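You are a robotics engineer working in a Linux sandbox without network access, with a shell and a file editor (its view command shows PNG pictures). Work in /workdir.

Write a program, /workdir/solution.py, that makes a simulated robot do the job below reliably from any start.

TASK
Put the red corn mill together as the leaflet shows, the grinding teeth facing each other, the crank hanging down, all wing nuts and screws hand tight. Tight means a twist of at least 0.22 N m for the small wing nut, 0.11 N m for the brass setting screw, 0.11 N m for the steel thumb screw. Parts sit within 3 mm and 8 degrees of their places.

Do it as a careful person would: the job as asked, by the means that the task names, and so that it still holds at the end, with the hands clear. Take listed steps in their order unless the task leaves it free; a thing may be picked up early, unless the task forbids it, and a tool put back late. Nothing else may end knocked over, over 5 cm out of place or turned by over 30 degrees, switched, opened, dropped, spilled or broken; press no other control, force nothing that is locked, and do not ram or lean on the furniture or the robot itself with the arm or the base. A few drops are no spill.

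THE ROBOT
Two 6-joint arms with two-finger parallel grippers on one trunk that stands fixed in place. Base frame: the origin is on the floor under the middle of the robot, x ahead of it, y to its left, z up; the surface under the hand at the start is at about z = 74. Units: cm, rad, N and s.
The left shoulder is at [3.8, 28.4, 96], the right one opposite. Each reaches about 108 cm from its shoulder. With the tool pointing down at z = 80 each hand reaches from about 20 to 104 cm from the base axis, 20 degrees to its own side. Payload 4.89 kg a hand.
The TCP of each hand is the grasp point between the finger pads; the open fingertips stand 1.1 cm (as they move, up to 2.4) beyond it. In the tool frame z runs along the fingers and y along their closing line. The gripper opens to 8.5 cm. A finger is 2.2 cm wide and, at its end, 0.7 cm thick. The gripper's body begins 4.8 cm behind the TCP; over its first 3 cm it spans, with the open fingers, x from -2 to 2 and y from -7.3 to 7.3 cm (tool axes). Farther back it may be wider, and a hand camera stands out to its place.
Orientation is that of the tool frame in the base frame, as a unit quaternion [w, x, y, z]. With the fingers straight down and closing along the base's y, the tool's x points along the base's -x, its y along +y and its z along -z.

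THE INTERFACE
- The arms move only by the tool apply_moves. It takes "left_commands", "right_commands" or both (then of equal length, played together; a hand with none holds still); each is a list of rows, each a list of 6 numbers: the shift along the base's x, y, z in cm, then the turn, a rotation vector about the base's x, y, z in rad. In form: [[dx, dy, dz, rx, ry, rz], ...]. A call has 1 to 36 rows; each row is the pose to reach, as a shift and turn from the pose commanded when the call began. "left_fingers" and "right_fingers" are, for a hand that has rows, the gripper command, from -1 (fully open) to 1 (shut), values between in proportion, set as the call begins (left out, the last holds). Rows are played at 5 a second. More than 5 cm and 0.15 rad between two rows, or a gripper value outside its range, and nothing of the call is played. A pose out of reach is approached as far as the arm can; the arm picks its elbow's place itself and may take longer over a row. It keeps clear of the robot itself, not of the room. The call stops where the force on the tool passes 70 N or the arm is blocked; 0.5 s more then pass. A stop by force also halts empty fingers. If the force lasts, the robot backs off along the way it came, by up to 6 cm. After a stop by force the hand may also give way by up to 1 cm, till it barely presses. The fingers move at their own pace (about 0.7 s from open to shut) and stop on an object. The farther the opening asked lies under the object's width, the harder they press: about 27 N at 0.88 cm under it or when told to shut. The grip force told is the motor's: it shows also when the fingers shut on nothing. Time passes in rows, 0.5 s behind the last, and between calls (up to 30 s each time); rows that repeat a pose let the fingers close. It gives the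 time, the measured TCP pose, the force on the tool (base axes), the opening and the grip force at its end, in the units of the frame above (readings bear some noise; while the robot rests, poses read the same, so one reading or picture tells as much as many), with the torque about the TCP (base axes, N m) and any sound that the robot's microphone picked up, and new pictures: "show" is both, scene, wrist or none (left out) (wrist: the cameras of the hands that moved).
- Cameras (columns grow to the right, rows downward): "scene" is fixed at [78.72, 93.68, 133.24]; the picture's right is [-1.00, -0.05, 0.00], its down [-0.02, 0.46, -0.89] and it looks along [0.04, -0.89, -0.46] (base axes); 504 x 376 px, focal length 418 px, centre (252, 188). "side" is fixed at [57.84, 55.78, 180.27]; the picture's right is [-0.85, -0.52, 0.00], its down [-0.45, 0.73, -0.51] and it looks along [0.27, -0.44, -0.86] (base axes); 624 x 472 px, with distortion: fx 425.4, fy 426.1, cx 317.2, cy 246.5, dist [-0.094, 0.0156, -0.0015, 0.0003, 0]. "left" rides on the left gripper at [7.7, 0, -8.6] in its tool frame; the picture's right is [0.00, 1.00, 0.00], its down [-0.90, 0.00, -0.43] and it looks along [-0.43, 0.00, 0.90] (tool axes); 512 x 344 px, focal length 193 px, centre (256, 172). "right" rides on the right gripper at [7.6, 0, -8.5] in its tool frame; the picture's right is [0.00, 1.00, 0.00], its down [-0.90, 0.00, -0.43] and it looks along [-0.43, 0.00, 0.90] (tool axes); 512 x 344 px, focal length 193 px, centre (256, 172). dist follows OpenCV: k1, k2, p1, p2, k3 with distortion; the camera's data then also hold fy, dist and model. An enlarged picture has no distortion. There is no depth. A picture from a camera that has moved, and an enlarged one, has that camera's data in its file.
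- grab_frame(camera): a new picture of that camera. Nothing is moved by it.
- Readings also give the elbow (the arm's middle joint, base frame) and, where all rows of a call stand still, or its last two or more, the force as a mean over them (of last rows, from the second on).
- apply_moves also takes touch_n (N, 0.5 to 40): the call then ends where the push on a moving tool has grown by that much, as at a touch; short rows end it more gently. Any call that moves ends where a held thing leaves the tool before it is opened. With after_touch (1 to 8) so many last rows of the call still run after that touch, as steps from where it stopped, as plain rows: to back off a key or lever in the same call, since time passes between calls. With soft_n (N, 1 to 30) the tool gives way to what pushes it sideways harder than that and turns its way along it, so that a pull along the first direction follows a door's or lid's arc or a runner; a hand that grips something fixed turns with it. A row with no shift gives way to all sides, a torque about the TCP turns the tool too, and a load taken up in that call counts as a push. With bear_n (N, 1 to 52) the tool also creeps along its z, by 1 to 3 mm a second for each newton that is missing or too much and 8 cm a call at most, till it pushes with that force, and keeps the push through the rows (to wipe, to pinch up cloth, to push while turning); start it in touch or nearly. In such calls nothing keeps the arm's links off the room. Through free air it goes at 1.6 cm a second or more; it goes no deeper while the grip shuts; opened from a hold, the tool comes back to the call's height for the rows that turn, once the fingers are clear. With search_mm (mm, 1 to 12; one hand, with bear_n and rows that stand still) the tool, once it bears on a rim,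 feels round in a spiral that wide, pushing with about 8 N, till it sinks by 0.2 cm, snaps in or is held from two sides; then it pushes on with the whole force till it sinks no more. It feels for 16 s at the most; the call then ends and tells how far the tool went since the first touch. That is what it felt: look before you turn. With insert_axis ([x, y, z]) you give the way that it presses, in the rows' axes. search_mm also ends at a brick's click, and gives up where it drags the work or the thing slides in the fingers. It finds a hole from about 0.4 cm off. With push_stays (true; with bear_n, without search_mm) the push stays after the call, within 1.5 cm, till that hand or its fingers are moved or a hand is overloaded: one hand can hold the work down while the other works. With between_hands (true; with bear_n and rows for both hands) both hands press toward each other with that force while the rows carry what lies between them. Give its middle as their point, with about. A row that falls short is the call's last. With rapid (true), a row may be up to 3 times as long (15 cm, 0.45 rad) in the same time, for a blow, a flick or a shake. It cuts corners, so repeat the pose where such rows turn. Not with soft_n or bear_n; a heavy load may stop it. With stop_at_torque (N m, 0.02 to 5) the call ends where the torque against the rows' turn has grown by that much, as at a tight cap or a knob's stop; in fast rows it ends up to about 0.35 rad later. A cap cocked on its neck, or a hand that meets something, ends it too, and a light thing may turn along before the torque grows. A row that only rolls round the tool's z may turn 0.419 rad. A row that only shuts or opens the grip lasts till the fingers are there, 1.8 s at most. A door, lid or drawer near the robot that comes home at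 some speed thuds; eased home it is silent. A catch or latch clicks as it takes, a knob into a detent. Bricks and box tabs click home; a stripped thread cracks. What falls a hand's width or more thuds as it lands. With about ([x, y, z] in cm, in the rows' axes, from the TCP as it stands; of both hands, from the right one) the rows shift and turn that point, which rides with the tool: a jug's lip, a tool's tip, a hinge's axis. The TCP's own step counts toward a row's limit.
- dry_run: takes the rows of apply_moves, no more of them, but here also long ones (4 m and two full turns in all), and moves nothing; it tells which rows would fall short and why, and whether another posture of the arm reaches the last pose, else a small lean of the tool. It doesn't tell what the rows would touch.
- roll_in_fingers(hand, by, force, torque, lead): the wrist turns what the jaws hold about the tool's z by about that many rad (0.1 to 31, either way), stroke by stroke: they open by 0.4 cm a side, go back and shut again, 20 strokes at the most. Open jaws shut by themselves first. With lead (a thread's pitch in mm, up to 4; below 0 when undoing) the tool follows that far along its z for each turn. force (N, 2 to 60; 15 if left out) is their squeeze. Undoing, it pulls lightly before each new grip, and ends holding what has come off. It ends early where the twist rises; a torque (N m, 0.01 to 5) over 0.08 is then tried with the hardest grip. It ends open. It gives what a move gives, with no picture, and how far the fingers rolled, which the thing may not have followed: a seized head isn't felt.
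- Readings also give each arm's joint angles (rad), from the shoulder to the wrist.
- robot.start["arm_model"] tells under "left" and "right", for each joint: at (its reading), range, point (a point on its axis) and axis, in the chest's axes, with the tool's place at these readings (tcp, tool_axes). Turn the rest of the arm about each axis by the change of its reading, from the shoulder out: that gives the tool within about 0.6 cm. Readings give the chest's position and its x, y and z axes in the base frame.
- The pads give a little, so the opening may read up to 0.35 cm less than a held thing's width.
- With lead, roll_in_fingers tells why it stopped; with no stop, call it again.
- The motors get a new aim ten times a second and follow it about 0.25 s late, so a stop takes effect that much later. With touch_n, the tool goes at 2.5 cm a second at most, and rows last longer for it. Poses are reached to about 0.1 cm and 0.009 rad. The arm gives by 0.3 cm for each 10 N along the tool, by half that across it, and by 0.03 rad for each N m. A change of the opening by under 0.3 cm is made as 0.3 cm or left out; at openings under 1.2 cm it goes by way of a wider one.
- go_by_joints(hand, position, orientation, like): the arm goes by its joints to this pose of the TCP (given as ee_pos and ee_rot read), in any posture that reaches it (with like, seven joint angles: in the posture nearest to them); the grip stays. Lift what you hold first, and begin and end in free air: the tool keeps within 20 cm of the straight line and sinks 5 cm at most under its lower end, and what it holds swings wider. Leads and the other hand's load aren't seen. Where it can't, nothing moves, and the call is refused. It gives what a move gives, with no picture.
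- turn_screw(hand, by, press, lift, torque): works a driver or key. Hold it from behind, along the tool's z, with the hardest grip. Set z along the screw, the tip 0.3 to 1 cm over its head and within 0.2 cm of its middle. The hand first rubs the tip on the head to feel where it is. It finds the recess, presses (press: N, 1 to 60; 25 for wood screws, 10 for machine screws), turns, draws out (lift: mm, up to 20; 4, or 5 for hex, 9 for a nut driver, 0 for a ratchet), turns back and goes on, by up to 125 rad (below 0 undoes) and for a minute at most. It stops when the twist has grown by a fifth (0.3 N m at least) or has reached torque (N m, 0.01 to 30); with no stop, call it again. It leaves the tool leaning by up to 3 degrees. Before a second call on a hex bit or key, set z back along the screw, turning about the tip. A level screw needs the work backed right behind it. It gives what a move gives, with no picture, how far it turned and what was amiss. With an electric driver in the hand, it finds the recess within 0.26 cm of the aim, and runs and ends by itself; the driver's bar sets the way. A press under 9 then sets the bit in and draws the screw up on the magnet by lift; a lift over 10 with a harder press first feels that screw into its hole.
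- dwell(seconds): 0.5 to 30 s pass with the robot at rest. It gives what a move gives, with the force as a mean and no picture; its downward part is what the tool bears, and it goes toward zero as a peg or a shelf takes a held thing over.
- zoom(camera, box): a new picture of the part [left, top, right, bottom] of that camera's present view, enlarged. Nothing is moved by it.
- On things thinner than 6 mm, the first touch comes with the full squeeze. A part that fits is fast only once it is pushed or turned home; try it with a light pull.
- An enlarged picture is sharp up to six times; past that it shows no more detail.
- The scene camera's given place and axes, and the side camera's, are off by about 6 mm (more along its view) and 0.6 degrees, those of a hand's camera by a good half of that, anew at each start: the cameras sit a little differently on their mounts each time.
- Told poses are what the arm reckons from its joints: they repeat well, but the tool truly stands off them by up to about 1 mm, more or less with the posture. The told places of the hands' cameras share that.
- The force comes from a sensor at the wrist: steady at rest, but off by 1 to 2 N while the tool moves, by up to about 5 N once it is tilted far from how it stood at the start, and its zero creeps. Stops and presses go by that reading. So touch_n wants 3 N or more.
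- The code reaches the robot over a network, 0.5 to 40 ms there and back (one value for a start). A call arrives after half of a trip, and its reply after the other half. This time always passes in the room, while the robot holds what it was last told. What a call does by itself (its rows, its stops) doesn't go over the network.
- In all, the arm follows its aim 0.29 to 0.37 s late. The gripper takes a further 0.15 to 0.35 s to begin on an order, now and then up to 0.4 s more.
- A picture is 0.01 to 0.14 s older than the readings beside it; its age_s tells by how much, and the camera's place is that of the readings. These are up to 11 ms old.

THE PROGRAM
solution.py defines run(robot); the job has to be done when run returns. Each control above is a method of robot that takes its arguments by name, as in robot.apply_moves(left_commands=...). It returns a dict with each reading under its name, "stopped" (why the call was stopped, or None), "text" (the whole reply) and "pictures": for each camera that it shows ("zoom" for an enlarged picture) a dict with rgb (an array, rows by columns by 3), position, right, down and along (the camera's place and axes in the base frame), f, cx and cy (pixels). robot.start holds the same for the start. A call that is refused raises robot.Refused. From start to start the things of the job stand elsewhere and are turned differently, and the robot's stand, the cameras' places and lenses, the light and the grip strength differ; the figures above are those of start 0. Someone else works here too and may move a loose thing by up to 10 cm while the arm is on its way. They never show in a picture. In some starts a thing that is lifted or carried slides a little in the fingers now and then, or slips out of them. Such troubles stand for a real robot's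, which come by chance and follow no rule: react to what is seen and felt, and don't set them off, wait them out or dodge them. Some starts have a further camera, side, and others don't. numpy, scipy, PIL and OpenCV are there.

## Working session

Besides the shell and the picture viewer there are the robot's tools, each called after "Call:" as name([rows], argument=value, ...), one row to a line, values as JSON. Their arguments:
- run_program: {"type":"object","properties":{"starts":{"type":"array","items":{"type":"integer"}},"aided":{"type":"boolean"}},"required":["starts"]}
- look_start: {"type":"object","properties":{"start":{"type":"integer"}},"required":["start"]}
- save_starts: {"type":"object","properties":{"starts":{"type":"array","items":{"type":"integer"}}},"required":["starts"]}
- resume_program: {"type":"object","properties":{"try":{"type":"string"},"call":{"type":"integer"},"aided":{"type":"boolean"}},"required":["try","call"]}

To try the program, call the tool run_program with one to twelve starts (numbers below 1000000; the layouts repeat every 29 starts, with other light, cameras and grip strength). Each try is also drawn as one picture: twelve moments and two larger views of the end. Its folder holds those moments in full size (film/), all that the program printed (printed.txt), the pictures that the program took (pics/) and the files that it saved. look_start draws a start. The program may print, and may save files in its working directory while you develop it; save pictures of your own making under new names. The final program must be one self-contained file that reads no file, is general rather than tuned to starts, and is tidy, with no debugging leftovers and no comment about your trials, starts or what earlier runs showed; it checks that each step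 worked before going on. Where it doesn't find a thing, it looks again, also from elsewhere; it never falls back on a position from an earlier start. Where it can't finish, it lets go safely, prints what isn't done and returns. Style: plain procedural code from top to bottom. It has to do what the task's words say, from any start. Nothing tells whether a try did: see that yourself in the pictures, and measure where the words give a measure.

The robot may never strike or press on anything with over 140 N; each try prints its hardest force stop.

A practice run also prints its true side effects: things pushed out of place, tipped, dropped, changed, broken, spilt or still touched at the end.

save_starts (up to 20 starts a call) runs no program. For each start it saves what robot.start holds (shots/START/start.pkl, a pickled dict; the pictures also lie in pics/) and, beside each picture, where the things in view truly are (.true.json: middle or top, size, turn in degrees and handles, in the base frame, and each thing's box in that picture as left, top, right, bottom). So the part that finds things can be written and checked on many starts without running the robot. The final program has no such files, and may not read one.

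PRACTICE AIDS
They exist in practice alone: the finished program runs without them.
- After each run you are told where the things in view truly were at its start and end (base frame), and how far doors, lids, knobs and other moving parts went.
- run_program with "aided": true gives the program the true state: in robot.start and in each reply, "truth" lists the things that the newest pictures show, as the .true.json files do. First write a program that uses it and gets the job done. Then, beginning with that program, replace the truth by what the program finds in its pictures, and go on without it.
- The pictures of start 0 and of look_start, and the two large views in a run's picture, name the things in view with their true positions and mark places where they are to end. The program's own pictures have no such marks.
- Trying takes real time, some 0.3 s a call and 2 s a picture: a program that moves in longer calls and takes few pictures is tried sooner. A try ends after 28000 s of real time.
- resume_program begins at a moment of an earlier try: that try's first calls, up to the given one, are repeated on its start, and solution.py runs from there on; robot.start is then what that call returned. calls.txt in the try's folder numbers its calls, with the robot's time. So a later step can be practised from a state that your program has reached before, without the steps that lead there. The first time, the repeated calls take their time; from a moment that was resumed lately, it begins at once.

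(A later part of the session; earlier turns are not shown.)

```bash
cd /workdir; cat src/c_w_parts.py src/d_arm.py
```

```text
# ---------------------------------------------------------------- how each part is held and put on

def fingertip(opening):
    """How far the fingertips stand beyond the TCP."""
    return np.sqrt(5.75 ** 2 - (opening / 2 - 0.55) ** 2) - 3.3


def pinch(point, depth, toward, side, thickness):
    """A grip: the tool's pose with the fingertips at a depth beyond a point, and the thickness that they hold.

    side is where the camera goes."""
    return aim(vec(*point) + unit(toward) * (depth - fingertip(thickness)), toward, side), thickness


def leaning(point, depth, axis, degrees, sides, thickness):
    """Grips from above that lean about an axis."""
    return [pinch(point, depth, apply(spin(axis, np.radians(d)), -Z), side, thickness)
            for d in degrees for side in sides]


def upright(low, degrees, thickness):
    """Grips on a standing round part that lean either way, with the fingers' lower corners beside it at a height."""
    grips = []
    for a in np.radians(degrees):
        beside = min(1.1 * np.cos(a), 0.2 / max(np.tan(a), 0.01))
        grip = pinch((1.1 * np.cos(a) - beside, 0, low + 1.1 * np.sin(a)), 0, apply(spin(Y, -a), -Z), X, thickness)
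        grips += [grip, (spin(Z, np.pi) @ grip[0] @ spin(Z, np.pi), thickness)]
    return grips


def part(hand, axis, ways, standoff, grips, pinches, depth=-0.3, slack=1.3):
    """A part goes on against an axis of its own, from a standoff on, and fits in so many ways round that axis.

    Its hand takes it in one of the grips down to a depth before the seat, and opens by the slack.
    The pinches (a point, the closing line, the thickness) are where it can be held for other purposes."""
    return {"hand": hand, "axis": axis, "turns": turns(axis, ways), "standoff": standoff, "grips": grips,
            "pinches": pinches, "depth": depth, "slack": slack}


def wing_nut():
    return part("left", Z, 2, 1.1, [pinch((0, 0, 1.15), 0, -Z, X, 0.45)],
                [((0, 0, 1.25), X, 3.4), ((0, 0, 0.35), Y, 1.6), ((0, 0, 1.5), Y, 0.45)])


def screw(hand, shank, head):
    return part(hand, Z, 2, 2.1, [pinch((0, 0, 2.6), 0, -Z, X, 0.56)],
                [((0, 0, 0.7), X, shank), ((0, 0, 0.7), Y, shank), ((0, 0, 3.1), X, head), ((0, 0, 3.2), Y, 0.56)])


PARTS = {
    "ring": part("left", Y, 1, 1.3, leaning((0, 0.39, 0), -3.3, Y, (-38, -45, -32), (-X, X), 0.8),
                 [(apply(T, (0, 0.39, 3.3)), Y, 0.8) for T in turns(Y, 12)]
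                 + [(apply(T, (0, 0.38, 3.14)), T[:3, 2], 1.9) for T in turns(Y, 12)], depth=-0.2, slack=0.8),
    "auger": part("left", Y, 4, 18.3, leaning((0, -4.86, 0), 1.2, X, (-15, -22), (Y,), 3.98),
                  [((0, y, 0), T[:3, 0], 3.98) for y in (-7.7, -2) for T in turns(Y, 16)[:4]], depth=6.6),
    "disc": part("left", Y, 4, 3.8, leaning((0, 2.05, 0), 0.9, X, (-35, -42), (Y,), 3.18)
                 + leaning((0, 1.15, 0), 0, X, (-90, -75), (Z, -Z), 3.18),
                 [(apply(T, (0, 0.3, 3.2)), Y, 0.8) for T in turns(Y, 12)[:3]]
                 + [(point, T[:3, 0], thickness) for point, thickness in (((0, 1.5, 0), 3.18), ((0, 0.35, 0), 8.18))
                    for T in turns(Y, 12)[:3]], depth=-0.5),
    "thimble": part("left", Z, 12, 1.7, upright(0.2, (15, 25, 35, 45, 60), 2) + upright(0.85, (0,), 2)[:1],
                    [((0, 0, z), X, 2) for z in (0.35, 0.8, 1.2)]),
    "yoke": part("left", Y, 2, 2.1, leaning((0, 0.195, 0), -0.2, Y, (-20, -28), (-X, X), 1.41),
                 [((3, 0, 0), Z, 1.4), ((3, 0, 0), Y, 0.91), ((0, 0.2, 0), Z, 2.16)], depth=0.85, slack=0.45),
    "first wing nut": wing_nut(),
    "second wing nut": wing_nut(),
    "setting screw": screw("left", 0.8, 4),
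    "collar": part("right", Z, 12, 4.2, upright(0.08, (8, 18, 30, 42), 2.78), [((0, 0, 0.45), X, 2.78)]),
    "crank": part("right", -Y, 1, 3.3, leaning((0, 0, -5), 0.7, Y, (-60, -66), (-Z,), 0.8),
                  [((0, 0, -8.5), Y, 0.8), ((0, 0, -8.5), X, 1.44), ((0, 0, -3), Y, 0.8), ((0, 0, 0), X, 2.8),
                   ((0, -2.2, -12), X, 2.82), ((0, -2.2, -12), Z, 2.82)]),
    "thumb screw": screw("right", 0.6, 2.8),
    "guard": part("left", Z, 1, 2.3, leaning((0, 2.4, 1.4), 0, X, (-20, -28), (Y,), 1.05),
                  [((0, 2.4, 2), X, 1.05), ((0, 0, 0.8), X, 1.51)]
                  + [((x, 2.5, -0.3), Y, 2.61) for x in (-2.8, 2.8)]
                  + [(apply(spin(Y, a), (0, 2.5, 4.65)) - 4 * Z, apply(spin(Y, a), Z), 0.45) for a in (-0.7, 0.7)]),
    "hopper": part("right", Z, 12, 2.3, leaning((0, 6, 10), 0.7, Y, (0, 25, -25), (X, -X), 0.35),
                   [((0, 6, 10), Y, 0.35), ((0, 0, 0.8), X, 4.32)]),
    "cover": part("right", Z, 12, 1.5, leaning((0, 0, 2.5), 0, Y, (35, -35, 42, -42), (X,), 2.5),
                  [((0, 0, 3), X, 2.5), ((0, 4.6, 0.8), Z, 1.58)]),
}
THREADS = {  # the pitch, the twist that counts as tight, and an opening in which the wings can turn
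    "first wing nut": (0.1, 0.22, 4.2), "second wing nut": (0.1, 0.22, 4.2),
    "setting screw": (0.125, 0.11, 4.8), "thumb screw": (0.1, 0.11, 3.8)}
ROUND = ("thimble", "collar", "hopper", "cover")
NEARLY_ROUND = (*ROUND, "ring", "disc", "auger")


def way_out(name):
    return seat_of(name)[:3, :3] @ PARTS[name]["axis"]


def nearest_seat(name):
    """The seated pose that is turned most like the part as it is now."""
    all_round = name in ROUND or name in THREADS
    seats = [seat_of(name) @ turn for turn in (turns(Z, 180) if all_round else PARTS[name]["turns"])]
    return min(seats, key=lambda seat: angle(seat, where[name]))


def off_seat(name):
    """How far a part stands before its seat, how far beside the way there, and how much askew."""
    seat, out = nearest_seat(name), way_out(name)
    offset = (where[name] - seat)[:3, 3]
    return offset @ out, np.linalg.norm(np.cross(offset, out)), angle(seat, where[name])


# ---------------------------------------------------------------- the arms' geometry and the room around them

SHOULDER = vec(6, 42, 0)
UPPER_ARM, FOREARM, WRIST = 42.5, 39.2, (13.4, 10, 24.2)
JOINT_RANGE = np.array([(-2.9, 2.9), (-1.6, 1.9), (0.15, 2.8), (-1.1, 4.7), (0, 2.9), (-2.93, 2.93)])
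SWEEP = vec(80, 70, 45, 25, 25, 10)  # about how far each joint moves the hand per radian
SIDE = {"left": 1, "right": -1}
MIRROR = {"left": np.eye(4), "right": np.diag(vec(1, -1, 1, 1))}


def call(control, **arguments):
    try:
        reply = getattr(link["robot"], control)(**arguments)
    except link["robot"].Refused as refusal:
        raise Setback(f"{control} was refused: {refusal}") from refusal
    readings.update(reply)
    return reply


def tool(hand):
    w, x, y, z = readings[hand + "_ee_rot"]
    return pose(readings[hand + "_ee_pos"], Rotation.from_quat([x, y, z, w]).as_rotvec())


def joints(hand):
    return np.delete(vec(*readings[hand + "_joint angles"]), 2)


def width(hand):
    return readings[hand + "_gripper_width"]


def shoulder(hand):
    return pose(link["robot"].start["chest position"]) @ MIRROR[hand] @ pose(SHOULDER)


def posture(hand, q):
    """The tool's pose for six joint angles, and the places of the joints from the elbow on."""
    elbow = shoulder(hand) @ spin(Z, -q[0]) @ spin(Y, q[1]) @ shift(z=UPPER_ARM)
    first = elbow @ spin(Y, q[2]) @ shift(z=FOREARM) @ spin(Y, -q[3])
    second = first @ shift(y=-WRIST[0])
    third = second @ shift(x=WRIST[1]) @ spin(X, q[4] - np.pi / 2) @ spin(Y, np.pi) @ spin(Z, -q[5])
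    return third @ shift(z=WRIST[2]) @ MIRROR[hand], np.array([T[:3, 3] for T in (elbow, first, second, third)])


def reach(hand, target):
    """The joint angles that take the tool to a pose with the elbow up, or None."""
    T = inv(shoulder(hand)) @ target @ MIRROR[hand] @ shift(z=-WRIST[2])
    swing = np.arctan2(T[1, 3], T[0, 3]) + np.arcsin(min(1, WRIST[0] / np.hypot(T[0, 3], T[1, 3])))
    T = spin(Z, -swing) @ T
    pitch = np.arctan2(-T[0, 2], -T[2, 2])
    x, z = T[0, 3] - WRIST[1] * np.cos(pitch), T[2, 3] + WRIST[1] * np.sin(pitch)
    bend = np.arccos(np.clip((x * x + z * z - UPPER_ARM ** 2 - FOREARM ** 2) / (2 * UPPER_ARM * FOREARM), -1, 1))
    lift = np.arctan2(x, z) - np.arctan2(FOREARM * np.sin(bend), UPPER_ARM + FOREARM * np.cos(bend))
    q = vec(-swing, lift, bend, lift + bend - pitch, np.arccos(np.clip(-T[1, 2], -1, 1)), np.arctan2(-T[1, 0], T[1, 1]))
    return q if ((q >= JOINT_RANGE[:, 0]) & (q <= JOINT_RANGE[:, 1])).all() else None


def gripper_boxes(opening):
    """Boxes round one finger, the gripper's body and its camera, as x, y and z ranges in the tool's frame."""
    y, tip = opening / 2, fingertip(opening)
    return np.array([((-1.1, 1.1), (y, y + 0.7), (tip - 0.8, tip)),
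                     ((-1.1, 1.1), (y, y + 1.35), (tip - 3.7, tip - 0.8)),
                     ((-1.95, 1.95), (y, y + 1.5), (-8, tip - 3.7)),
                     ((-1.35, 1.35), (y, y + 3.2), (-8, tip - 3.9)),
                     ((-1.35, 1.35), (0, y / 2 + 4.8), (-8, -4.3)),
                     ((-1.35, 1.35), (0, 6.8), (-10.3, -6)),
                     ((-1.95, 1.95), (0, 3.7), (-8, -4.8)),
                     ((-3.3, 3.3), (0, 3.75), (-12, -7.9)),
                     ((-5.4, 0), (0, 2), (-12, -8.2)),
                     ((0, 9.6), (0, 1.5), (-11.5, -8.2))])


def arm_balls(T, places):
    """Centres and radii of balls that fill an arm from the elbow to the gripper's base."""
    ends = np.r_[places, [apply(T, (0, 0, -15))]]
    centres = np.concatenate([np.linspace(a, b, n) for a, b, n in zip(ends, ends[1:], (10, 4, 4, 4))])
    return np.r_[centres, [apply(T, (0, 0, -12))]], np.r_[np.full(19, 5.6), 4.8, 4.2, 4.0, 3.9]


def other(hand):
    return "right" if hand == "left" else "left"


def parking(hand):
    return aim((52, 30 * SIDE[hand], link["table"] + 38), -Z, -X)


def surroundings(hand, without=(), later=(), alone=False):
    """What a hand has to keep clear of: points on all things, and balls that fill the other arm.

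    later lists tool poses that the other hand is about to take; alone counts on that hand being parked."""
    points = [points_of(name) for name in where if name not in (hands[hand]["load"], *without)]
    centres, radii = [], []
    now = reach(other(hand), parking(other(hand))) if alone else joints(other(hand))
    for q in [now] + [reach(other(hand), T) for T in later]:
        if q is not None:
            T, places = posture(other(hand), q)
            balls = arm_balls(T, places)
            centres += [*balls[0], *apply(T, [(0, 0, -1), (0, 3, -6), (0, -3, -6), (7.5, 0, -10)])]
            radii += [*balls[1], 6, 5, 5, 3.5]
    return cKDTree(np.concatenate(points or [np.zeros((1, 3))])), np.array(centres), np.array(radii)


def gripper_gaps(T, opening, points):
    """How far each of some points lies outside a gripper."""
    boxes, near = gripper_boxes(opening), apply(inv(T), points)
    near[:, 1] = np.abs(near[:, 1])
    outside = np.maximum(boxes[..., 0] - near[:, None], near[:, None] - boxes[..., 1])
    return (np.linalg.norm(np.maximum(outside, 0), axis=2) + np.minimum(outside.max(2), 0)).min(1)


def clearance(hand, q, opening, around, load=None):
    """The least gap between an arm, with the points of its load (tool frame), and its surroundings.

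    The room that parts not yet found could take up over the table counts as taken."""
    tree, others, other_radii = around
    T, places = posture(hand, q)
    centres, radii = arm_balls(T, places)
    boxes = gripper_boxes(opening)
    gaps = gripper_gaps(T, opening, np.r_[tree.data[tree.query_ball_point(apply(T, (1, 0, -5)), 14)], others])
    gaps[-len(others):] -= other_radii + 2
    up = T[2, :3]
    lowest = T[2, 3] + min((boxes * (up * (1, side, 1))[:, None]).min(2).sum(1).min() for side in (1, -1))
    floor = link["table"] + max([min(2 * radius_of(name), 12) for name in SEATS if name not in where], default=0)
    gap = min(gaps.min(), lowest - floor, (tree.query(centres)[0] - radii).min() - 0.5,
              (centres[:, 2] - radii).min() - floor - 0.5,
              (np.linalg.norm(centres[:, None] - others, axis=2) - radii[:, None] - other_radii).min() - 2)
    if load is not None:
        points = apply(T, load)
        gap = min(gap, tree.query(points, distance_upper_bound=5)[0].min() - 0.2, points[:, 2].min() - link["table"])
    return min(gap, 4)


def comfort(hand, target, opening, around):
    """How well a tool pose suits: room round the hand, an elbow that is not stretched, a wrist that is not straight."""
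    q = reach(hand, target)
    if q is None:
        return -np.inf
    gap = clearance(hand, q, opening, around)
    return min(gap, 0.2) * 10 + min(gap, 1) + min(q[2], 0.8) + 2 * min(q[4], 0.2) - max(abs(q[5]) - 2.5, 0)


def load_points(hand):
    name = hands[hand]["load"]
    return apply(hands[hand]["grip"], SHAPES[name]["points"][::2]) if name else None


# ---------------------------------------------------------------- moving

def play(hand, poses, **options):
    """Plays tool poses as the rows of one call, and keeps track of the pose that is commanded."""
    start = hands[hand]["goal"]
    rows = [np.r_[(T - start)[:3, 3], turn_of(T @ inv(start))].tolist() for T in poses]
    reply = call("apply_moves", **{hand + "_commands": rows}, **options)
    goal = tool(hand) if reply["stopped"] else poses[-1]
    if "row's line" in (reply["stopped"] or ""):
        line = [between(a, b, share) for a, b in zip([start, *poses], poses) for share in np.linspace(0, 1, 12)]
        goal = min(line, key=lambda T: distance(T, tool(hand)) + 10 * angle(T, tool(hand)))
    hands[hand]["goal"] = goal
    if hands[hand]["load"]:
        where[hands[hand]["load"]] = tool(hand) @ hands[hand]["grip"]
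        if "left the tool" in (reply["stopped"] or ""):
            raise Setback(f"the {hands[hand]['load']} has slipped out of the fingers")
    return reply["stopped"]


def glide(hand, path, speed=3.0, pace=1.0, **options):
    """Moves through tool poses with a gentle start and end, and tells what stopped it.

    speed is in cm a row; pace slows the stretch that leads to each pose."""
    path = [hands[hand]["goal"], *path]
    costs = vec(*[max(distance(a, b) / speed, angle(a, b) / 0.12, 1e-6) for a, b in zip(path, path[1:])]) / pace
    marks = np.r_[0, np.cumsum(costs)]
    pieces = int(np.ceil(marks[-1] / 24))
    count = np.arange(int(np.ceil(marks[-1] / pieces)) + 2)
    steps = np.cumsum(np.minimum(1, np.minimum(count + 1, len(count) - count) / 3))
    for piece in range(pieces):
        at = np.interp((piece + steps / steps[-1]) * marks[-1] / pieces, marks, np.arange(len(path)))
        index = np.minimum(at.astype(int), len(path) - 2)
        stopped = play(hand, [between(path[k], path[k + 1], a - k) for k, a in zip(index, at)], **options)
        if stopped:
            return stopped
    return None


def go(hand, *path, pace=1.0, **options):
    """A move that is not meant to touch anything."""
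    stopped = glide(hand, path, pace=pace, **options)
    if not stopped and (distance(tool(hand), path[-1]) > 0.4 or angle(tool(hand), path[-1]) > 0.04):
        call("dwell", seconds=0.5)
        hands[hand]["goal"] = tool(hand)
        stopped = glide(hand, path[-1:], **options)
    if stopped or distance(tool(hand), path[-1]) > 1:
        hands[hand]["goal"] = tool(hand)
        raise Setback(f"the {hand} hand did not get there ({stopped or 'it fell short'})")


def joint_path(a, b):
    return np.linspace(a, b, int(np.abs((b - a) * SWEEP).max() / 1.5) + 2)[1:]


def shortest_route(nodes, free):
    """The postures on the shortest route from the first node to the second on which all are free, or None."""
    costs = np.linalg.norm((nodes[:, None] - nodes) * SWEEP, axis=2) + 4
    checked = set()
    for _ in range(600):
        lengths, onward = dijkstra(costs, indices=1, return_predecessors=True)
        if np.isinf(lengths[0]):
            break
        legs = [(0, onward[0])]
        while legs[-1][1] != 1:
            legs.append((legs[-1][1], onward[legs[-1][1]]))
        for a, b in sorted(set(legs) - checked, key=lambda leg: costs[leg]):
            path = joint_path(nodes[a], nodes[b])
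            if not all(free(q) for offset in (3, 0, 5, 1, 4, 2) for q in path[offset::6]):
                costs[a, b] = costs[b, a] = np.inf
                break
            checked.add((a, b))
        else:
            return np.concatenate([joint_path(nodes[a], nodes[b]) for a, b in legs])
    return None


def free_way(hand, target):
    """A short way to a tool pose that keeps clear of everything: its poses and the gaps there. None if there is none."""
    ends = [joints(hand), reach(hand, target)]
    if ends[1] is None:
        return None
    around, load = surroundings(hand), load_points(hand)

    def gap(q):
        return clearance(hand, q, width(hand), around, load)

    def free(q):
        return gap(q) > min(margin, *(end_gaps + 0.1 * np.abs((q - ends) * SWEEP).max(1))) - 0.3

    end_gaps = vec(*map(gap, ends))
    offsets = [*unit(grid((-1, -1, 0.25), (1, 1, 1.25), 1)) * 5, *grid((-6, -6, 11), (6, 6, 11), 6), (0, 0, 18),
               (-8, 0, 16), (-20, 0, 24)]
    detours = [reach(hand, moved(T, offset)) for T in (tool(hand), target)
               for offset in (*offsets, -6 * T[:3, 2], 4 * Z - 12 * T[:3, 2])]
    for margin in (2, 0.8) if end_gaps[1] > -0.25 else ():
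        route = shortest_route(np.array(ends + [q for q in detours if q is not None and free(q)]), free)
        if route is not None:
            return [posture(hand, q)[0] for q in route], [gap(q) for q in route]
    return None


def follow(hand, way):
    poses, gaps = way
    pace = np.clip(0.2 + minimum_filter1d(gaps, 5) / 4, 0.25, 1)
    go(hand, *poses, speed=3.0 if hands[hand]["load"] else 4.5, pace=pace)


def travel(hand, target, insist=True):
    """Goes to a tool pose through free air; if need be, the other hand makes room."""
    way = free_way(hand, target)
    if not way and insist and not hands[other(hand)]["load"]:
        travel(other(hand), parking(other(hand)), insist=False)
        way = free_way(hand, target)
    if not way:
        raise Setback(f"there is no free way for the {hand} hand")
    follow(hand, way)


def park(hand):
    if distance(tool(hand), parking(hand)) > 1:
        travel(hand, parking(hand))


def set_fingers(hand, opening):
    play(hand, [hands[hand]["goal"]], **{hand + "_fingers": float(np.clip(1 - opening / 4.25, -1, 1))})
```

```bash
cd /workdir; cat src/e_see.py src/f_find.py
```

```text
# ---------------------------------------------------------------- looking and measuring

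def told_pose(raw):
    return aim(raw["position"], raw["along"], raw["right"])


def camera(hand):
    return tool(hand) @ hands[hand]["mount"] @ hands[hand]["lens"]


@cache
def gripper_shape(opening, boxes=10):
    return shape(*[solid for box in gripper_boxes(opening)[:boxes] for solid in mirrored(block(*box), 1)])


def plain_view(hand, points):
    """Where points show in a hand's plain picture, and that picture's size."""
    plain = link["robot"].start["pictures"][hand]
    size = vec(*plain["rgb"].shape[1::-1])
    lens = {"f": plain["f"], "centre": vec(plain["cx"], plain["cy"])}
    return np.clip(pixels(lens, apply(inv(camera(hand)), points)), 0, size), size


def enlarged(hand, corner, size):
    return call("zoom", camera=hand, box=np.r_[corner, corner + size].tolist())["pictures"]["zoom"]


def as_picture(hand, raw):
    grippers = [(gripper_shape(round(width(h) + 0.1, 1), 7 if h == hand else 10), inv(camera(hand)) @ tool(h))
                for h in hands]
    return {**prepared(raw), "hand": hand, "told": told_pose(raw), "grippers": grippers}


def snapshot(hand, points):
    """An enlarged picture of what a hand's camera sees round some points."""
    at, size = plain_view(hand, points)
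    half = size * np.clip((np.ptp(at, axis=0) / size).max() / 2 + 0.025, 1 / 12, 0.5)
    middle = np.clip((at.min(0) + at.max(0)) / 2, half, size - half)
    return as_picture(hand, enlarged(hand, middle - half, 2 * half))


def panorama(hand, points):
    """A large picture of what a hand's camera sees round some points, joined from four-fold enlargements."""
    at, size = plain_view(hand, points)
    tile = size / 4
    count = np.clip(np.ceil(np.ptp(at, axis=0) / tile), 1, 4).astype(int)
    corner = np.clip(np.round((at.min(0) + at.max(0) - count * tile) / 2), 0, size - count * tile)
    tiles = [[enlarged(hand, corner + tile * (i, j), tile) for i in range(count[0])] for j in range(count[1])]
    return as_picture(hand, {**tiles[0][0], "rgb": np.vstack([np.hstack([t["rgb"] for t in row]) for row in tiles])})


def eye(picture):
    return picture["told"] @ hands[picture["hand"]]["lens"]


def blockers(picture, name):
    """The fingers and the other things that could hide a part of a thing, with their poses in the camera's frame."""
    view = inv(eye(picture))
    return picture["grippers"] + [(SHAPES[thing], view @ T) for thing, T in where.items() if thing != name]


def nudge(x):
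    return pose(x[:3], x[3:6])


def edge_maps(picture, slack):
    """For eight directions, how much likelier than round about an edge lies within slack pixels; and the maps' scale."""
    scale = 2 ** -max(0, np.round(2 * np.log2(slack / 2)) / 2)
    if scale not in picture["maps"]:
        image = cv2.resize(picture["image"], None, fx=scale, fy=scale, interpolation=cv2.INTER_AREA)
        gx, gy = cv2.Sobel(image, -1, 1, 0) / 4, cv2.Sobel(image, -1, 0, 1) / 4
        xx, xy, yy = (gx * gx).sum(2), (gx * gy).sum(2), (gy * gy).sum(2)
        strength, direction = (xx + yy) / (xx + yy + 30), np.arctan2(2 * xy, xx - yy) / 2
        cross = cv2.getStructuringElement(cv2.MORPH_CROSS, (3, 3))
        maps = [cv2.dilate(strength * np.cos(direction - np.float32(k * np.pi / 8)) ** 12, cross) for k in range(8)]
        picture["maps"][scale] = np.pad([m - 0.7 * cv2.blur(m, (21, 21)) for m in maps], ((0, 0), (1, 1), (1, 1)))
    return picture["maps"][scale], scale


def slopes_of(points, frame):
    """How points move with each of three shifts along and three turns about a frame's axes (6 x points x 3)."""
    axes = frame[:3, :3].T[:, None]
    return np.r_[np.broadcast_to(axes, (3, *points.shape)), np.cross(axes, points - frame[:3, 3])]


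def match(picture, name, T, frame, changes, step, hiders=()):
    """How well a thing's outline lies on a picture's edges, to within about step, for many changes of its pose."""
    view = inv(eye(picture))
    per_cm = picture["f"] / max(apply(view @ T, SHAPES[name]["points"])[:, 2].mean(), 3)
    points, directions = outline(picture, SHAPES[name], view @ T, hiders, max(2, 0.5 * step * per_cm), margin=-500)
    if len(points) < 8:
        return np.zeros(len(changes))
    some = np.linspace(0, len(points) - 1, min(len(points), 80)).astype(int)
    normal = edge_frames(picture, view @ T, points[some], directions[some])[1]
    bins = np.round(np.arctan2(normal[:, 1], normal[:, 0]) * 8 / np.pi).astype(np.int32) % 8
    maps, scale = edge_maps(picture, 0.7 * step * per_cm)
    seen = apply(view @ T, points[some])
    x, y, z = np.float32(changes) @ np.float32(slopes_of(seen, view @ frame).transpose(2, 0, 1)) + np.float32(seen.T[:, None])
    z = np.float32(picture["f"] * scale) / np.maximum(z, 1)
    middle = np.float32((picture["centre"] + 0.5) * scale + 1)
    column = np.clip(x * z + middle[0], 0, maps.shape[2] - 1).astype(np.int32)
    row = np.clip(y * z + middle[1], 0, maps.shape[1] - 1).astype(np.int32)
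    return maps.ravel()[(bins * maps.shape[1] + row) * maps.shape[2] + column].sum(1) / (len(some) + 8)


def home_in(name, placed, frame, pictures, spread):
    """Tries many changes of a pose in ever narrower boxes; gives the best one and how well it matches."""
    chance, x, box = np.random.default_rng(1), np.zeros(6), 2.5 * spread
    sway = np.linalg.norm(slopes_of(apply(placed(x), SHAPES[name]["points"]), frame), axis=2).mean(1)
    hiders = [blockers(picture, name) for picture in pictures]
    while True:
        step = max((box * sway).max() / 3.5, 0.09)
        changes = np.r_[np.zeros((1, 6)), chance.triangular(-1, 0, 1, (4000, 6)) * box * 1.3]
        scores = np.mean([match(picture, name, placed(x), moved(frame, frame[:3, :3] @ x[:3]), changes, step, hidden_by)
                          for picture, hidden_by in zip(pictures, hiders)], 0)
        best = (scores - 0.003 * (((x + changes) / spread) ** 2).sum(1)).argmax()
        x = x + changes[best]
        if step < 0.1:
            return x, scores[best]
        box = np.minimum(box, 0.6 * (box * sway).max() / sway)


def measure(name, guess, pictures, spread, frame=None):
    """Finds the pose near a guess at which a thing's outline lies best on the pictures' edges.

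    spread tells how far off the guess may be along and about the frame's axes. Also gives the share of the outline
    that is found in each picture, and how well it matches over all."""
    frame, spread = guess if frame is None else frame, vec(*spread)

    def placed(x):
        return frame @ nudge(x) @ inv(frame) @ guess

    x, score = home_in(name, placed, frame, pictures, spread)
    sags = np.repeat([0.0013 * distance(eye(picture), guess) for picture in pictures], 2) * (len(pictures) > 1) + 1e-5
    x, stiffness = np.r_[x, 0 * sags], np.r_[spread, sags] ** -2
    for search in (0.12, 0.08, 0.05, 0.03, 0.01, 0.01):
        matrix, pull, found = np.diag(stiffness), -x * stiffness, []
        for k, picture in enumerate(pictures):
            view = shift(*x[6 + 2 * k:8 + 2 * k]) @ inv(eye(picture))
            seen = view @ placed(x)
            points, directions = outline(picture, SHAPES[name], seen, blockers(picture, name))
            if len(points) < 12:
                found.append(0.4)
                continue
            at, normal = edge_frames(picture, seen, points, directions)
            points = apply(seen, points)
            reach_px = max(2, search * picture["f"] / points[:, 2].mean())
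            offset, strength = edge_offsets(picture, at, normal, reach_px)
            moves = np.zeros((len(x), *points.shape))
            moves[:6] = slopes_of(points, view @ moved(frame, frame[:3, :3] @ x[:3]))
            moves[6 + 2 * k:8 + 2 * k] = np.eye(2, 3)[:, None]
            slopes = ((pixels(picture, points + 1e-4 * moves) - at) * normal).sum(2) / 1e-4
            weight = strength ** 2 / (strength ** 2 + 16) / (1 + (2.5 * offset / reach_px) ** 2) ** 2 / 4
            matrix += (slopes * weight) @ slopes.T
            pull += slopes @ (weight * offset)
            found.append((np.sum((np.abs(offset) < 1.3) & (strength > 2)) + 2) / (len(points) + 5))
        x = x + np.linalg.solve(matrix, pull)
    return placed(x), found, score


def view_poses(hand, point, direction, away, sides):
    """Tool poses from which the camera sees a point along a direction, above the fingers."""
    lens = hands[hand]["mount"] @ hands[hand]["lens"]
    place = vec(*point) - unit(direction) * away
    return [aim(place, direction, np.cross(direction, side)) @ spin(X, -0.2) @ inv(lens) for side in sides]


def go_to_any(hand, targets, later=()):
    """Travels to the first of some tool poses that is within reach and clear of everything."""
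    around = surroundings(hand, later=later)
    for target in targets:
        q = reach(hand, target)
        if q is not None and clearance(hand, q, width(hand), around, load_points(hand)) > 1.5:
            way = free_way(hand, target)
            if way:
                return follow(hand, way)
    raise Setback(f"the {hand} hand finds no place to look from")


def unhidden(name, place):
    """The share of a thing that no other thing hides from a place."""
    others = [apply(T, SHAPES[thing]["triangles"]) for thing, T in where.items() if thing != name]
    view = inv(aim(place, where[name][:3, 3] - place, X + Y))
    points = points_of(name)
    return 1 - hidden(apply(view, points[::len(points) // 40 + 1]), apply(view, np.concatenate(others)), 0.3).mean()


def look_at(hand, name, across=0 * Z, along=0 * Z, margin=0.0):
    """A picture of a thing from where it shows well, if possible across one line of sight and along another."""
    middle, options = middle_of(name, where[name]), []
    for turn in turns(Z, 12):
        for slope in (0.45, 0.8, 1.8):
            direction = apply(turn, unit((1, 0, -slope)))
            score = (2 * unhidden(name, middle - direction * 20) + 0.2 * direction[0] - 0.3 * (slope < 0.5)
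                     - (direction @ across) ** 2 + (direction @ along) ** 2)
            options += [(score - 0.04 * away, direction, away + radius_of(name)) for away in (15, 22, 30)]
    options.sort(key=lambda option: -option[0])
    go_to_any(hand, (T for _, direction, away in options for T in view_poses(hand, middle, direction, away, [-Z, Z])))
    return snapshot(hand, np.concatenate([points_of(name) + margin * corner for corner in grid([-1] * 3, [1] * 3, 2)]))


# ---------------------------------------------------------------- finding things

TABLE = vec(60, -58), vec(110, 48)  # the corners of the part of the table that the hands can work on
STATIONS = [((84, 6), (0.45, -0.3, -1), 58), ((88, 14), (0.12, -0.1, -1), 48), ((84, 10), (0.3, -0.9, -1), 56)]


@cache
def rests(name):
    """The poses in which a part can lie still on a flat top, and the one in which it is laid out."""
    middle = middle_of(name, shift())
    faces = ConvexHull(SHAPES[name]["triangles"].reshape(-1, 3) - middle).equations
    steady = ((-faces[:, :3] * faces[:, 3:]) @ faces[:, :3].T + faces[:, 3]).max(1) < 0.01
    alike = turns(PARTS[name]["axis"], 72) if name in NEARLY_ROUND else PARTS[name]["turns"]
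    poses = [LAID_OUT[name]]
    for face in sorted(faces[steady], key=lambda face: -face[3]):
        T = inv(aim(middle - face[:3] * face[3], -face[:3], X + 0.6 * Y + 0.3 * Z))
        if not any(abs(T[2, 3] - U[2, 3]) < 0.4 and (T @ turn)[2, :3] @ U[2, :3] > 0.97
                   for U in poses for turn in alike):
            poses.append(T)
    return poses


def turned_round(name, poses):
    """Resting poses in steps round the vertical."""
    return [turn @ T for T in poses
            for turn in turns(Z, 1 if name in NEARLY_ROUND and abs(T[2, :3] @ PARTS[name]["axis"]) > 0.99 else 36)]


def coarseness(name):
    return np.clip(radius_of(name) / 11, 0.25, 0.9)


def candidates(name, poses, pictures, low, high, heights=(0, 1)):
    """The likeliest poses of a thing that rests in one of some ways over a rectangle of the table, best first."""
    step, count = coarseness(name), np.ceil((high - low) / 26.1)
    cell = (high - low) / count
    changes = np.concatenate([np.pad(grid(-cell / 2, cell / 2, step), ((0, 0), (0, 4))) + (0, 0, z, 0, 0, 0)
                              for z in heights]).astype(np.float32)
    options = []
    for middle in low + (grid((0, 0), count - 1, 1) + 0.5) * cell:
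        for rest in poses:
            T = moved(rest, (*middle - middle_of(name, rest)[:2], link["table"]))
            scores = np.mean([match(picture, name, T, shift(), changes, step) for picture in pictures], 0)
            for _ in range(3):
                best = scores.argmax()
                options.append((scores[best], moved(T, changes[best, :3])))
                scores[np.abs(changes[:, 0] - changes[best, 0]) + np.abs(changes[:, 1] - changes[best, 1]) < 2.5] = -1
    return [T for _, T in sorted(options, key=lambda option: -option[0])]


def best_fits(name, guesses, pictures, tilt=0.02, count=8):
    """Measures the first few guesses that differ and are not where other things are. The best fit comes first."""
    step, tried, fits = coarseness(name), [], []
    others = [points_of(thing) for thing in where if thing in (*SEATS, "mill") and thing != name]
    taken = cKDTree(np.concatenate([np.zeros((1, 3)), *others]))
    for T in guesses:
        free = np.mean(taken.query(apply(T, SHAPES[name]["points"]), distance_upper_bound=1)[0] < 0.35) < 0.2
        if free and all(distance(T, U) > 1.5 * step or angle(T, U) > 0.3 for U in tried):
            tried.append(T)
            spread = (step / 2, step / 2, step / 2 + tilt, tilt, tilt, max(tilt, 0.06))
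            fits.append(measure(name, T, pictures, spread, pose(middle_of(name, T))))
            if len(fits) == count:
                break
    return sorted(fits, key=lambda fit: -fit[2])


def spot(name, poses, pictures, low, high):
    return best_fits(name, candidates(name, turned_round(name, poses), pictures, low, high), pictures)


def overview(station, low, high):
    """Pictures of a rectangle of the table from both hands, which stand at one of several pairs of stations."""
    point, direction, away = STATIONS[station]
    for hand, side in SIDE.items():
        point_here = vec(point[0], point[1] * side, link["table"])
        go_to_any(hand, (T for farther in (0, -5, 5) for T in view_poses(
            hand, point_here, vec(*direction) * (1, side, 1), away + farther, [-X, side * Y, -side * Y])))
    corners = [(x, y, link["table"] + z) for x in (low[0], high[0]) for y in (low[1], high[1]) for z in (0, 8)]
    return [panorama(hand, corners) for hand in hands]


def with_teeth_in_front(picture, T):
    """The ring's pose, turned over if need be: on the face with the teeth the brightness flickers."""
    front = (eye(picture) - T)[:3, 3] @ T[:3, 1] > 0
    circle = np.array([apply(turn, (3.4, 0.69 * front, 0)) for turn in turns(Y, 400)])
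    at = pixels(picture, apply(inv(eye(picture)) @ T, circle))
    light = cv2.remap(picture["image"][..., 0], np.float32(at[None]), None, cv2.INTER_LINEAR)[0]
    flicker = np.percentile(np.abs(light[4:] - light[:-4]) / (light[4:] + light[:-4] + 6), 40)
    return T if (flicker > 0.032) == front else T @ shift(y=0.69) @ spin(Z, np.pi)


def evidence(picture, name, T):
    """How much more of a thing's outline is found in a picture than missed."""
    seen = inv(eye(picture)) @ T
    points, directions = outline(picture, SHAPES[name], seen, blockers(picture, name), gap=1.5)
    if not len(points):
        return 0
    offset, strength = edge_offsets(picture, *edge_frames(picture, seen, points, directions), 3)
    return np.sum(strength / (strength + 3) * np.exp(-(offset / 1.5) ** 2) - 0.35)


def best_turn(name, T, pictures, expected):
    """A part's pose, turned about its axis till the details fit best; in doubt, as expected."""
    singles = [measure(name, T, [picture], [0.05] * 3 + [0.01] * 3)[0] for picture in pictures]

    def merit(turn):
        likely = 15 * np.exp(50 * ((T @ turn)[:3, 2] @ expected[:3, 2] - 1))
        return likely + sum(evidence(picture, name, U @ turn) for picture, U in zip(pictures, singles))

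    return T if name in ROUND else T @ max(turns(PARTS[name]["axis"], 72), key=merit)


def closest_fit(name, guesses, pictures):
    """The pose near one of some guesses that fits close pictures best; None if the part is not there."""
    fits = best_fits(name, guesses, pictures, 0.08, 16)
    fits = best_fits(name, [best_turn(name, fit[0], pictures, guesses[0]) for fit in fits[:3]], pictures, 0.03)
    if not fits:
        return None
    T = best_turn(name, max(fits, key=lambda fit: np.mean(fit[1]) + fit[2])[0], pictures, guesses[0])
    T, found, _ = measure(name, T, pictures, [0.05] * 3 + [0.012] * 3)
    if np.mean(found) < 0.55:
        return None
    return with_teeth_in_front(pictures[0], T) if name == "ring" else T


def inspect(name, T, guesses=None):
    """Looks closely at a place where a part may be, and works out how it lies. Tells whether it is there."""
    hand = PARTS[name]["hand"] if guesses else "left" if T[1, 3] > 0 else "right"
    park(other(hand))
    where[name] = T
    face = 1.5 * T[:3, 1] * (name in ("ring", "disc"))
    pictures = [look_at(hand, name, 0 * Z, face, 1)]
    pictures.append(look_at(hand, name, 1.3 * eye(pictures[0])[:3, 2], face, 1))
    middle = middle_of(name, where.pop(name))[:2]
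    guesses = guesses or candidates(name, turned_round(name, rests(name)), pictures, middle - 3, middle + 3,
                                    np.arange(0, 2.6, 1 / 3))
    T = closest_fit(name, [T, *guesses], pictures)
    if T is not None:
        where[name] = T
    return T is not None


def find(name, near=None):
    """Looks for a part from one pair of stations after another: round a place, and all over the table."""
    areas = [TABLE] if near is None else [(near[:2] - 13, near[:2] + 13), TABLE]
    for station in range(len(STATIONS)):
        for low, high in areas:
            tried = []
            for T, _, score in spot(name, rests(name), overview(station, low, high), low, high):
                middle = middle_of(name, T)
                if score > 0.16 and len(tried) < 2 and all(np.linalg.norm(middle - m) > 2.5 for m in tried):
                    tried.append(middle)
                    if inspect(name, T):
                        return
    raise Setback(f"the {name} is not to be seen")


def place_mill(T):
    where.update(mill=T, board=T, backdrop=T)
    link["table"] = T[2, 3] - 16.5


def calibrate(pictures):
    """Works out the mill's pose, and how the cameras truly sit on the hands, from how the mill shows in pictures."""
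    mill, points = where["mill"], SHAPES["mill"]["points"]
    points = points[points[:, 2] > -4][::40]
    for picture in pictures:
        if "mill" not in picture:
            T, found, _ = measure("mill", mill, [picture], [0.5] * 3 + [0.015] * 3, mill @ shift(y=-4))
            picture["mill"] = pixels(picture, apply(inv(eye(picture)) @ T, points)) if found[0] > 0.55 else None
    pictures = [picture for picture in pictures if picture["mill"] is not None]
    spread = np.r_[2, 2, 2, 0.01, 0.01, 0.1, ([0.35] * 3 + [0.006] * 3) * 2, [0.04] * 3 * len(pictures)]

    def misfit(x):
        lenses = {"left": nudge(x[6:12]), "right": nudge(x[12:18])}
        errors = [pixels(p, apply(inv(moved(p["told"], sag) @ lenses[p["hand"]]) @ mill @ nudge(x), points)) - p["mill"]
                  for p, sag in zip(pictures, x[18:].reshape(-1, 3))]
        return np.r_[np.ravel(errors), x / spread]

    x = least_squares(misfit, 0 * spread, x_scale=spread).x
    hands["left"]["lens"], hands["right"]["lens"] = nudge(x[6:12]), nudge(x[12:18])
    place_mill(mill @ nudge(x))
    return [picture["hand"] for picture in pictures]


def find_mill():
    """Finds the mill and checks the cameras against it. Gives the pictures of the whole table."""
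    for station in range(len(STATIONS)):
        pictures = overview(station, *TABLE)
        fits = spot("mill", [shift(z=16.5)], pictures[:1], *TABLE)
        if fits and fits[0][2] > 0.25:
            break
    else:
        raise Setback("the mill is not to be seen")
    place_mill(fits[0][0])
    calibrate(pictures)
    views, body = list(pictures), points_of("mill")
    sights = [((0.8, -0.5, -0.8), -Y), ((0.1, -0.35, -1), -X), ((0.25, -1, -0.55), Y), ((0.5, -0.7, -0.55), Z)]
    for hand, side in SIDE.items():
        for direction, up in np.array(sights) * (1, side, 1):
            go_to_any(hand, [T for away in (24, 28, 33)
                             for T in view_poses(hand, apply(where["mill"], (0, -4, 1)), direction, away, [up, Z, -X])])
            views.append(snapshot(hand, body[body[:, 2] > where["mill"][2, 3] - 4]))
        park(hand)
    if min(map(calibrate(views).count, hands)) < 3:
        raise Setback("the mill does not show clearly")
    return pictures


def note_holder(name):
    """A part that stands as it does in its holder tells where that holder is."""
    level = np.abs((where[name] - moved(LAID_OUT[name], (link["table"] + 1) * Z))[2]).max() < 0.4
    if level and name + " holder" in SHAPES:
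        where[name + " holder"] = where[name]


def survey():
    """Finds the mill and all its parts."""
    where.clear()
    pictures = find_mill()
    for name, rest in LAID_OUT.items():
        fits = spot(name, [rest], pictures, *TABLE)
        if fits and fits[0][2] > 0.25:
            where[name] = fits[0][0]
            note_holder(name)
    for name in LAID_OUT:
        if name not in where or (name == "ring" and not inspect(name, where[name])):
            find(name)
        note_holder(name)
```

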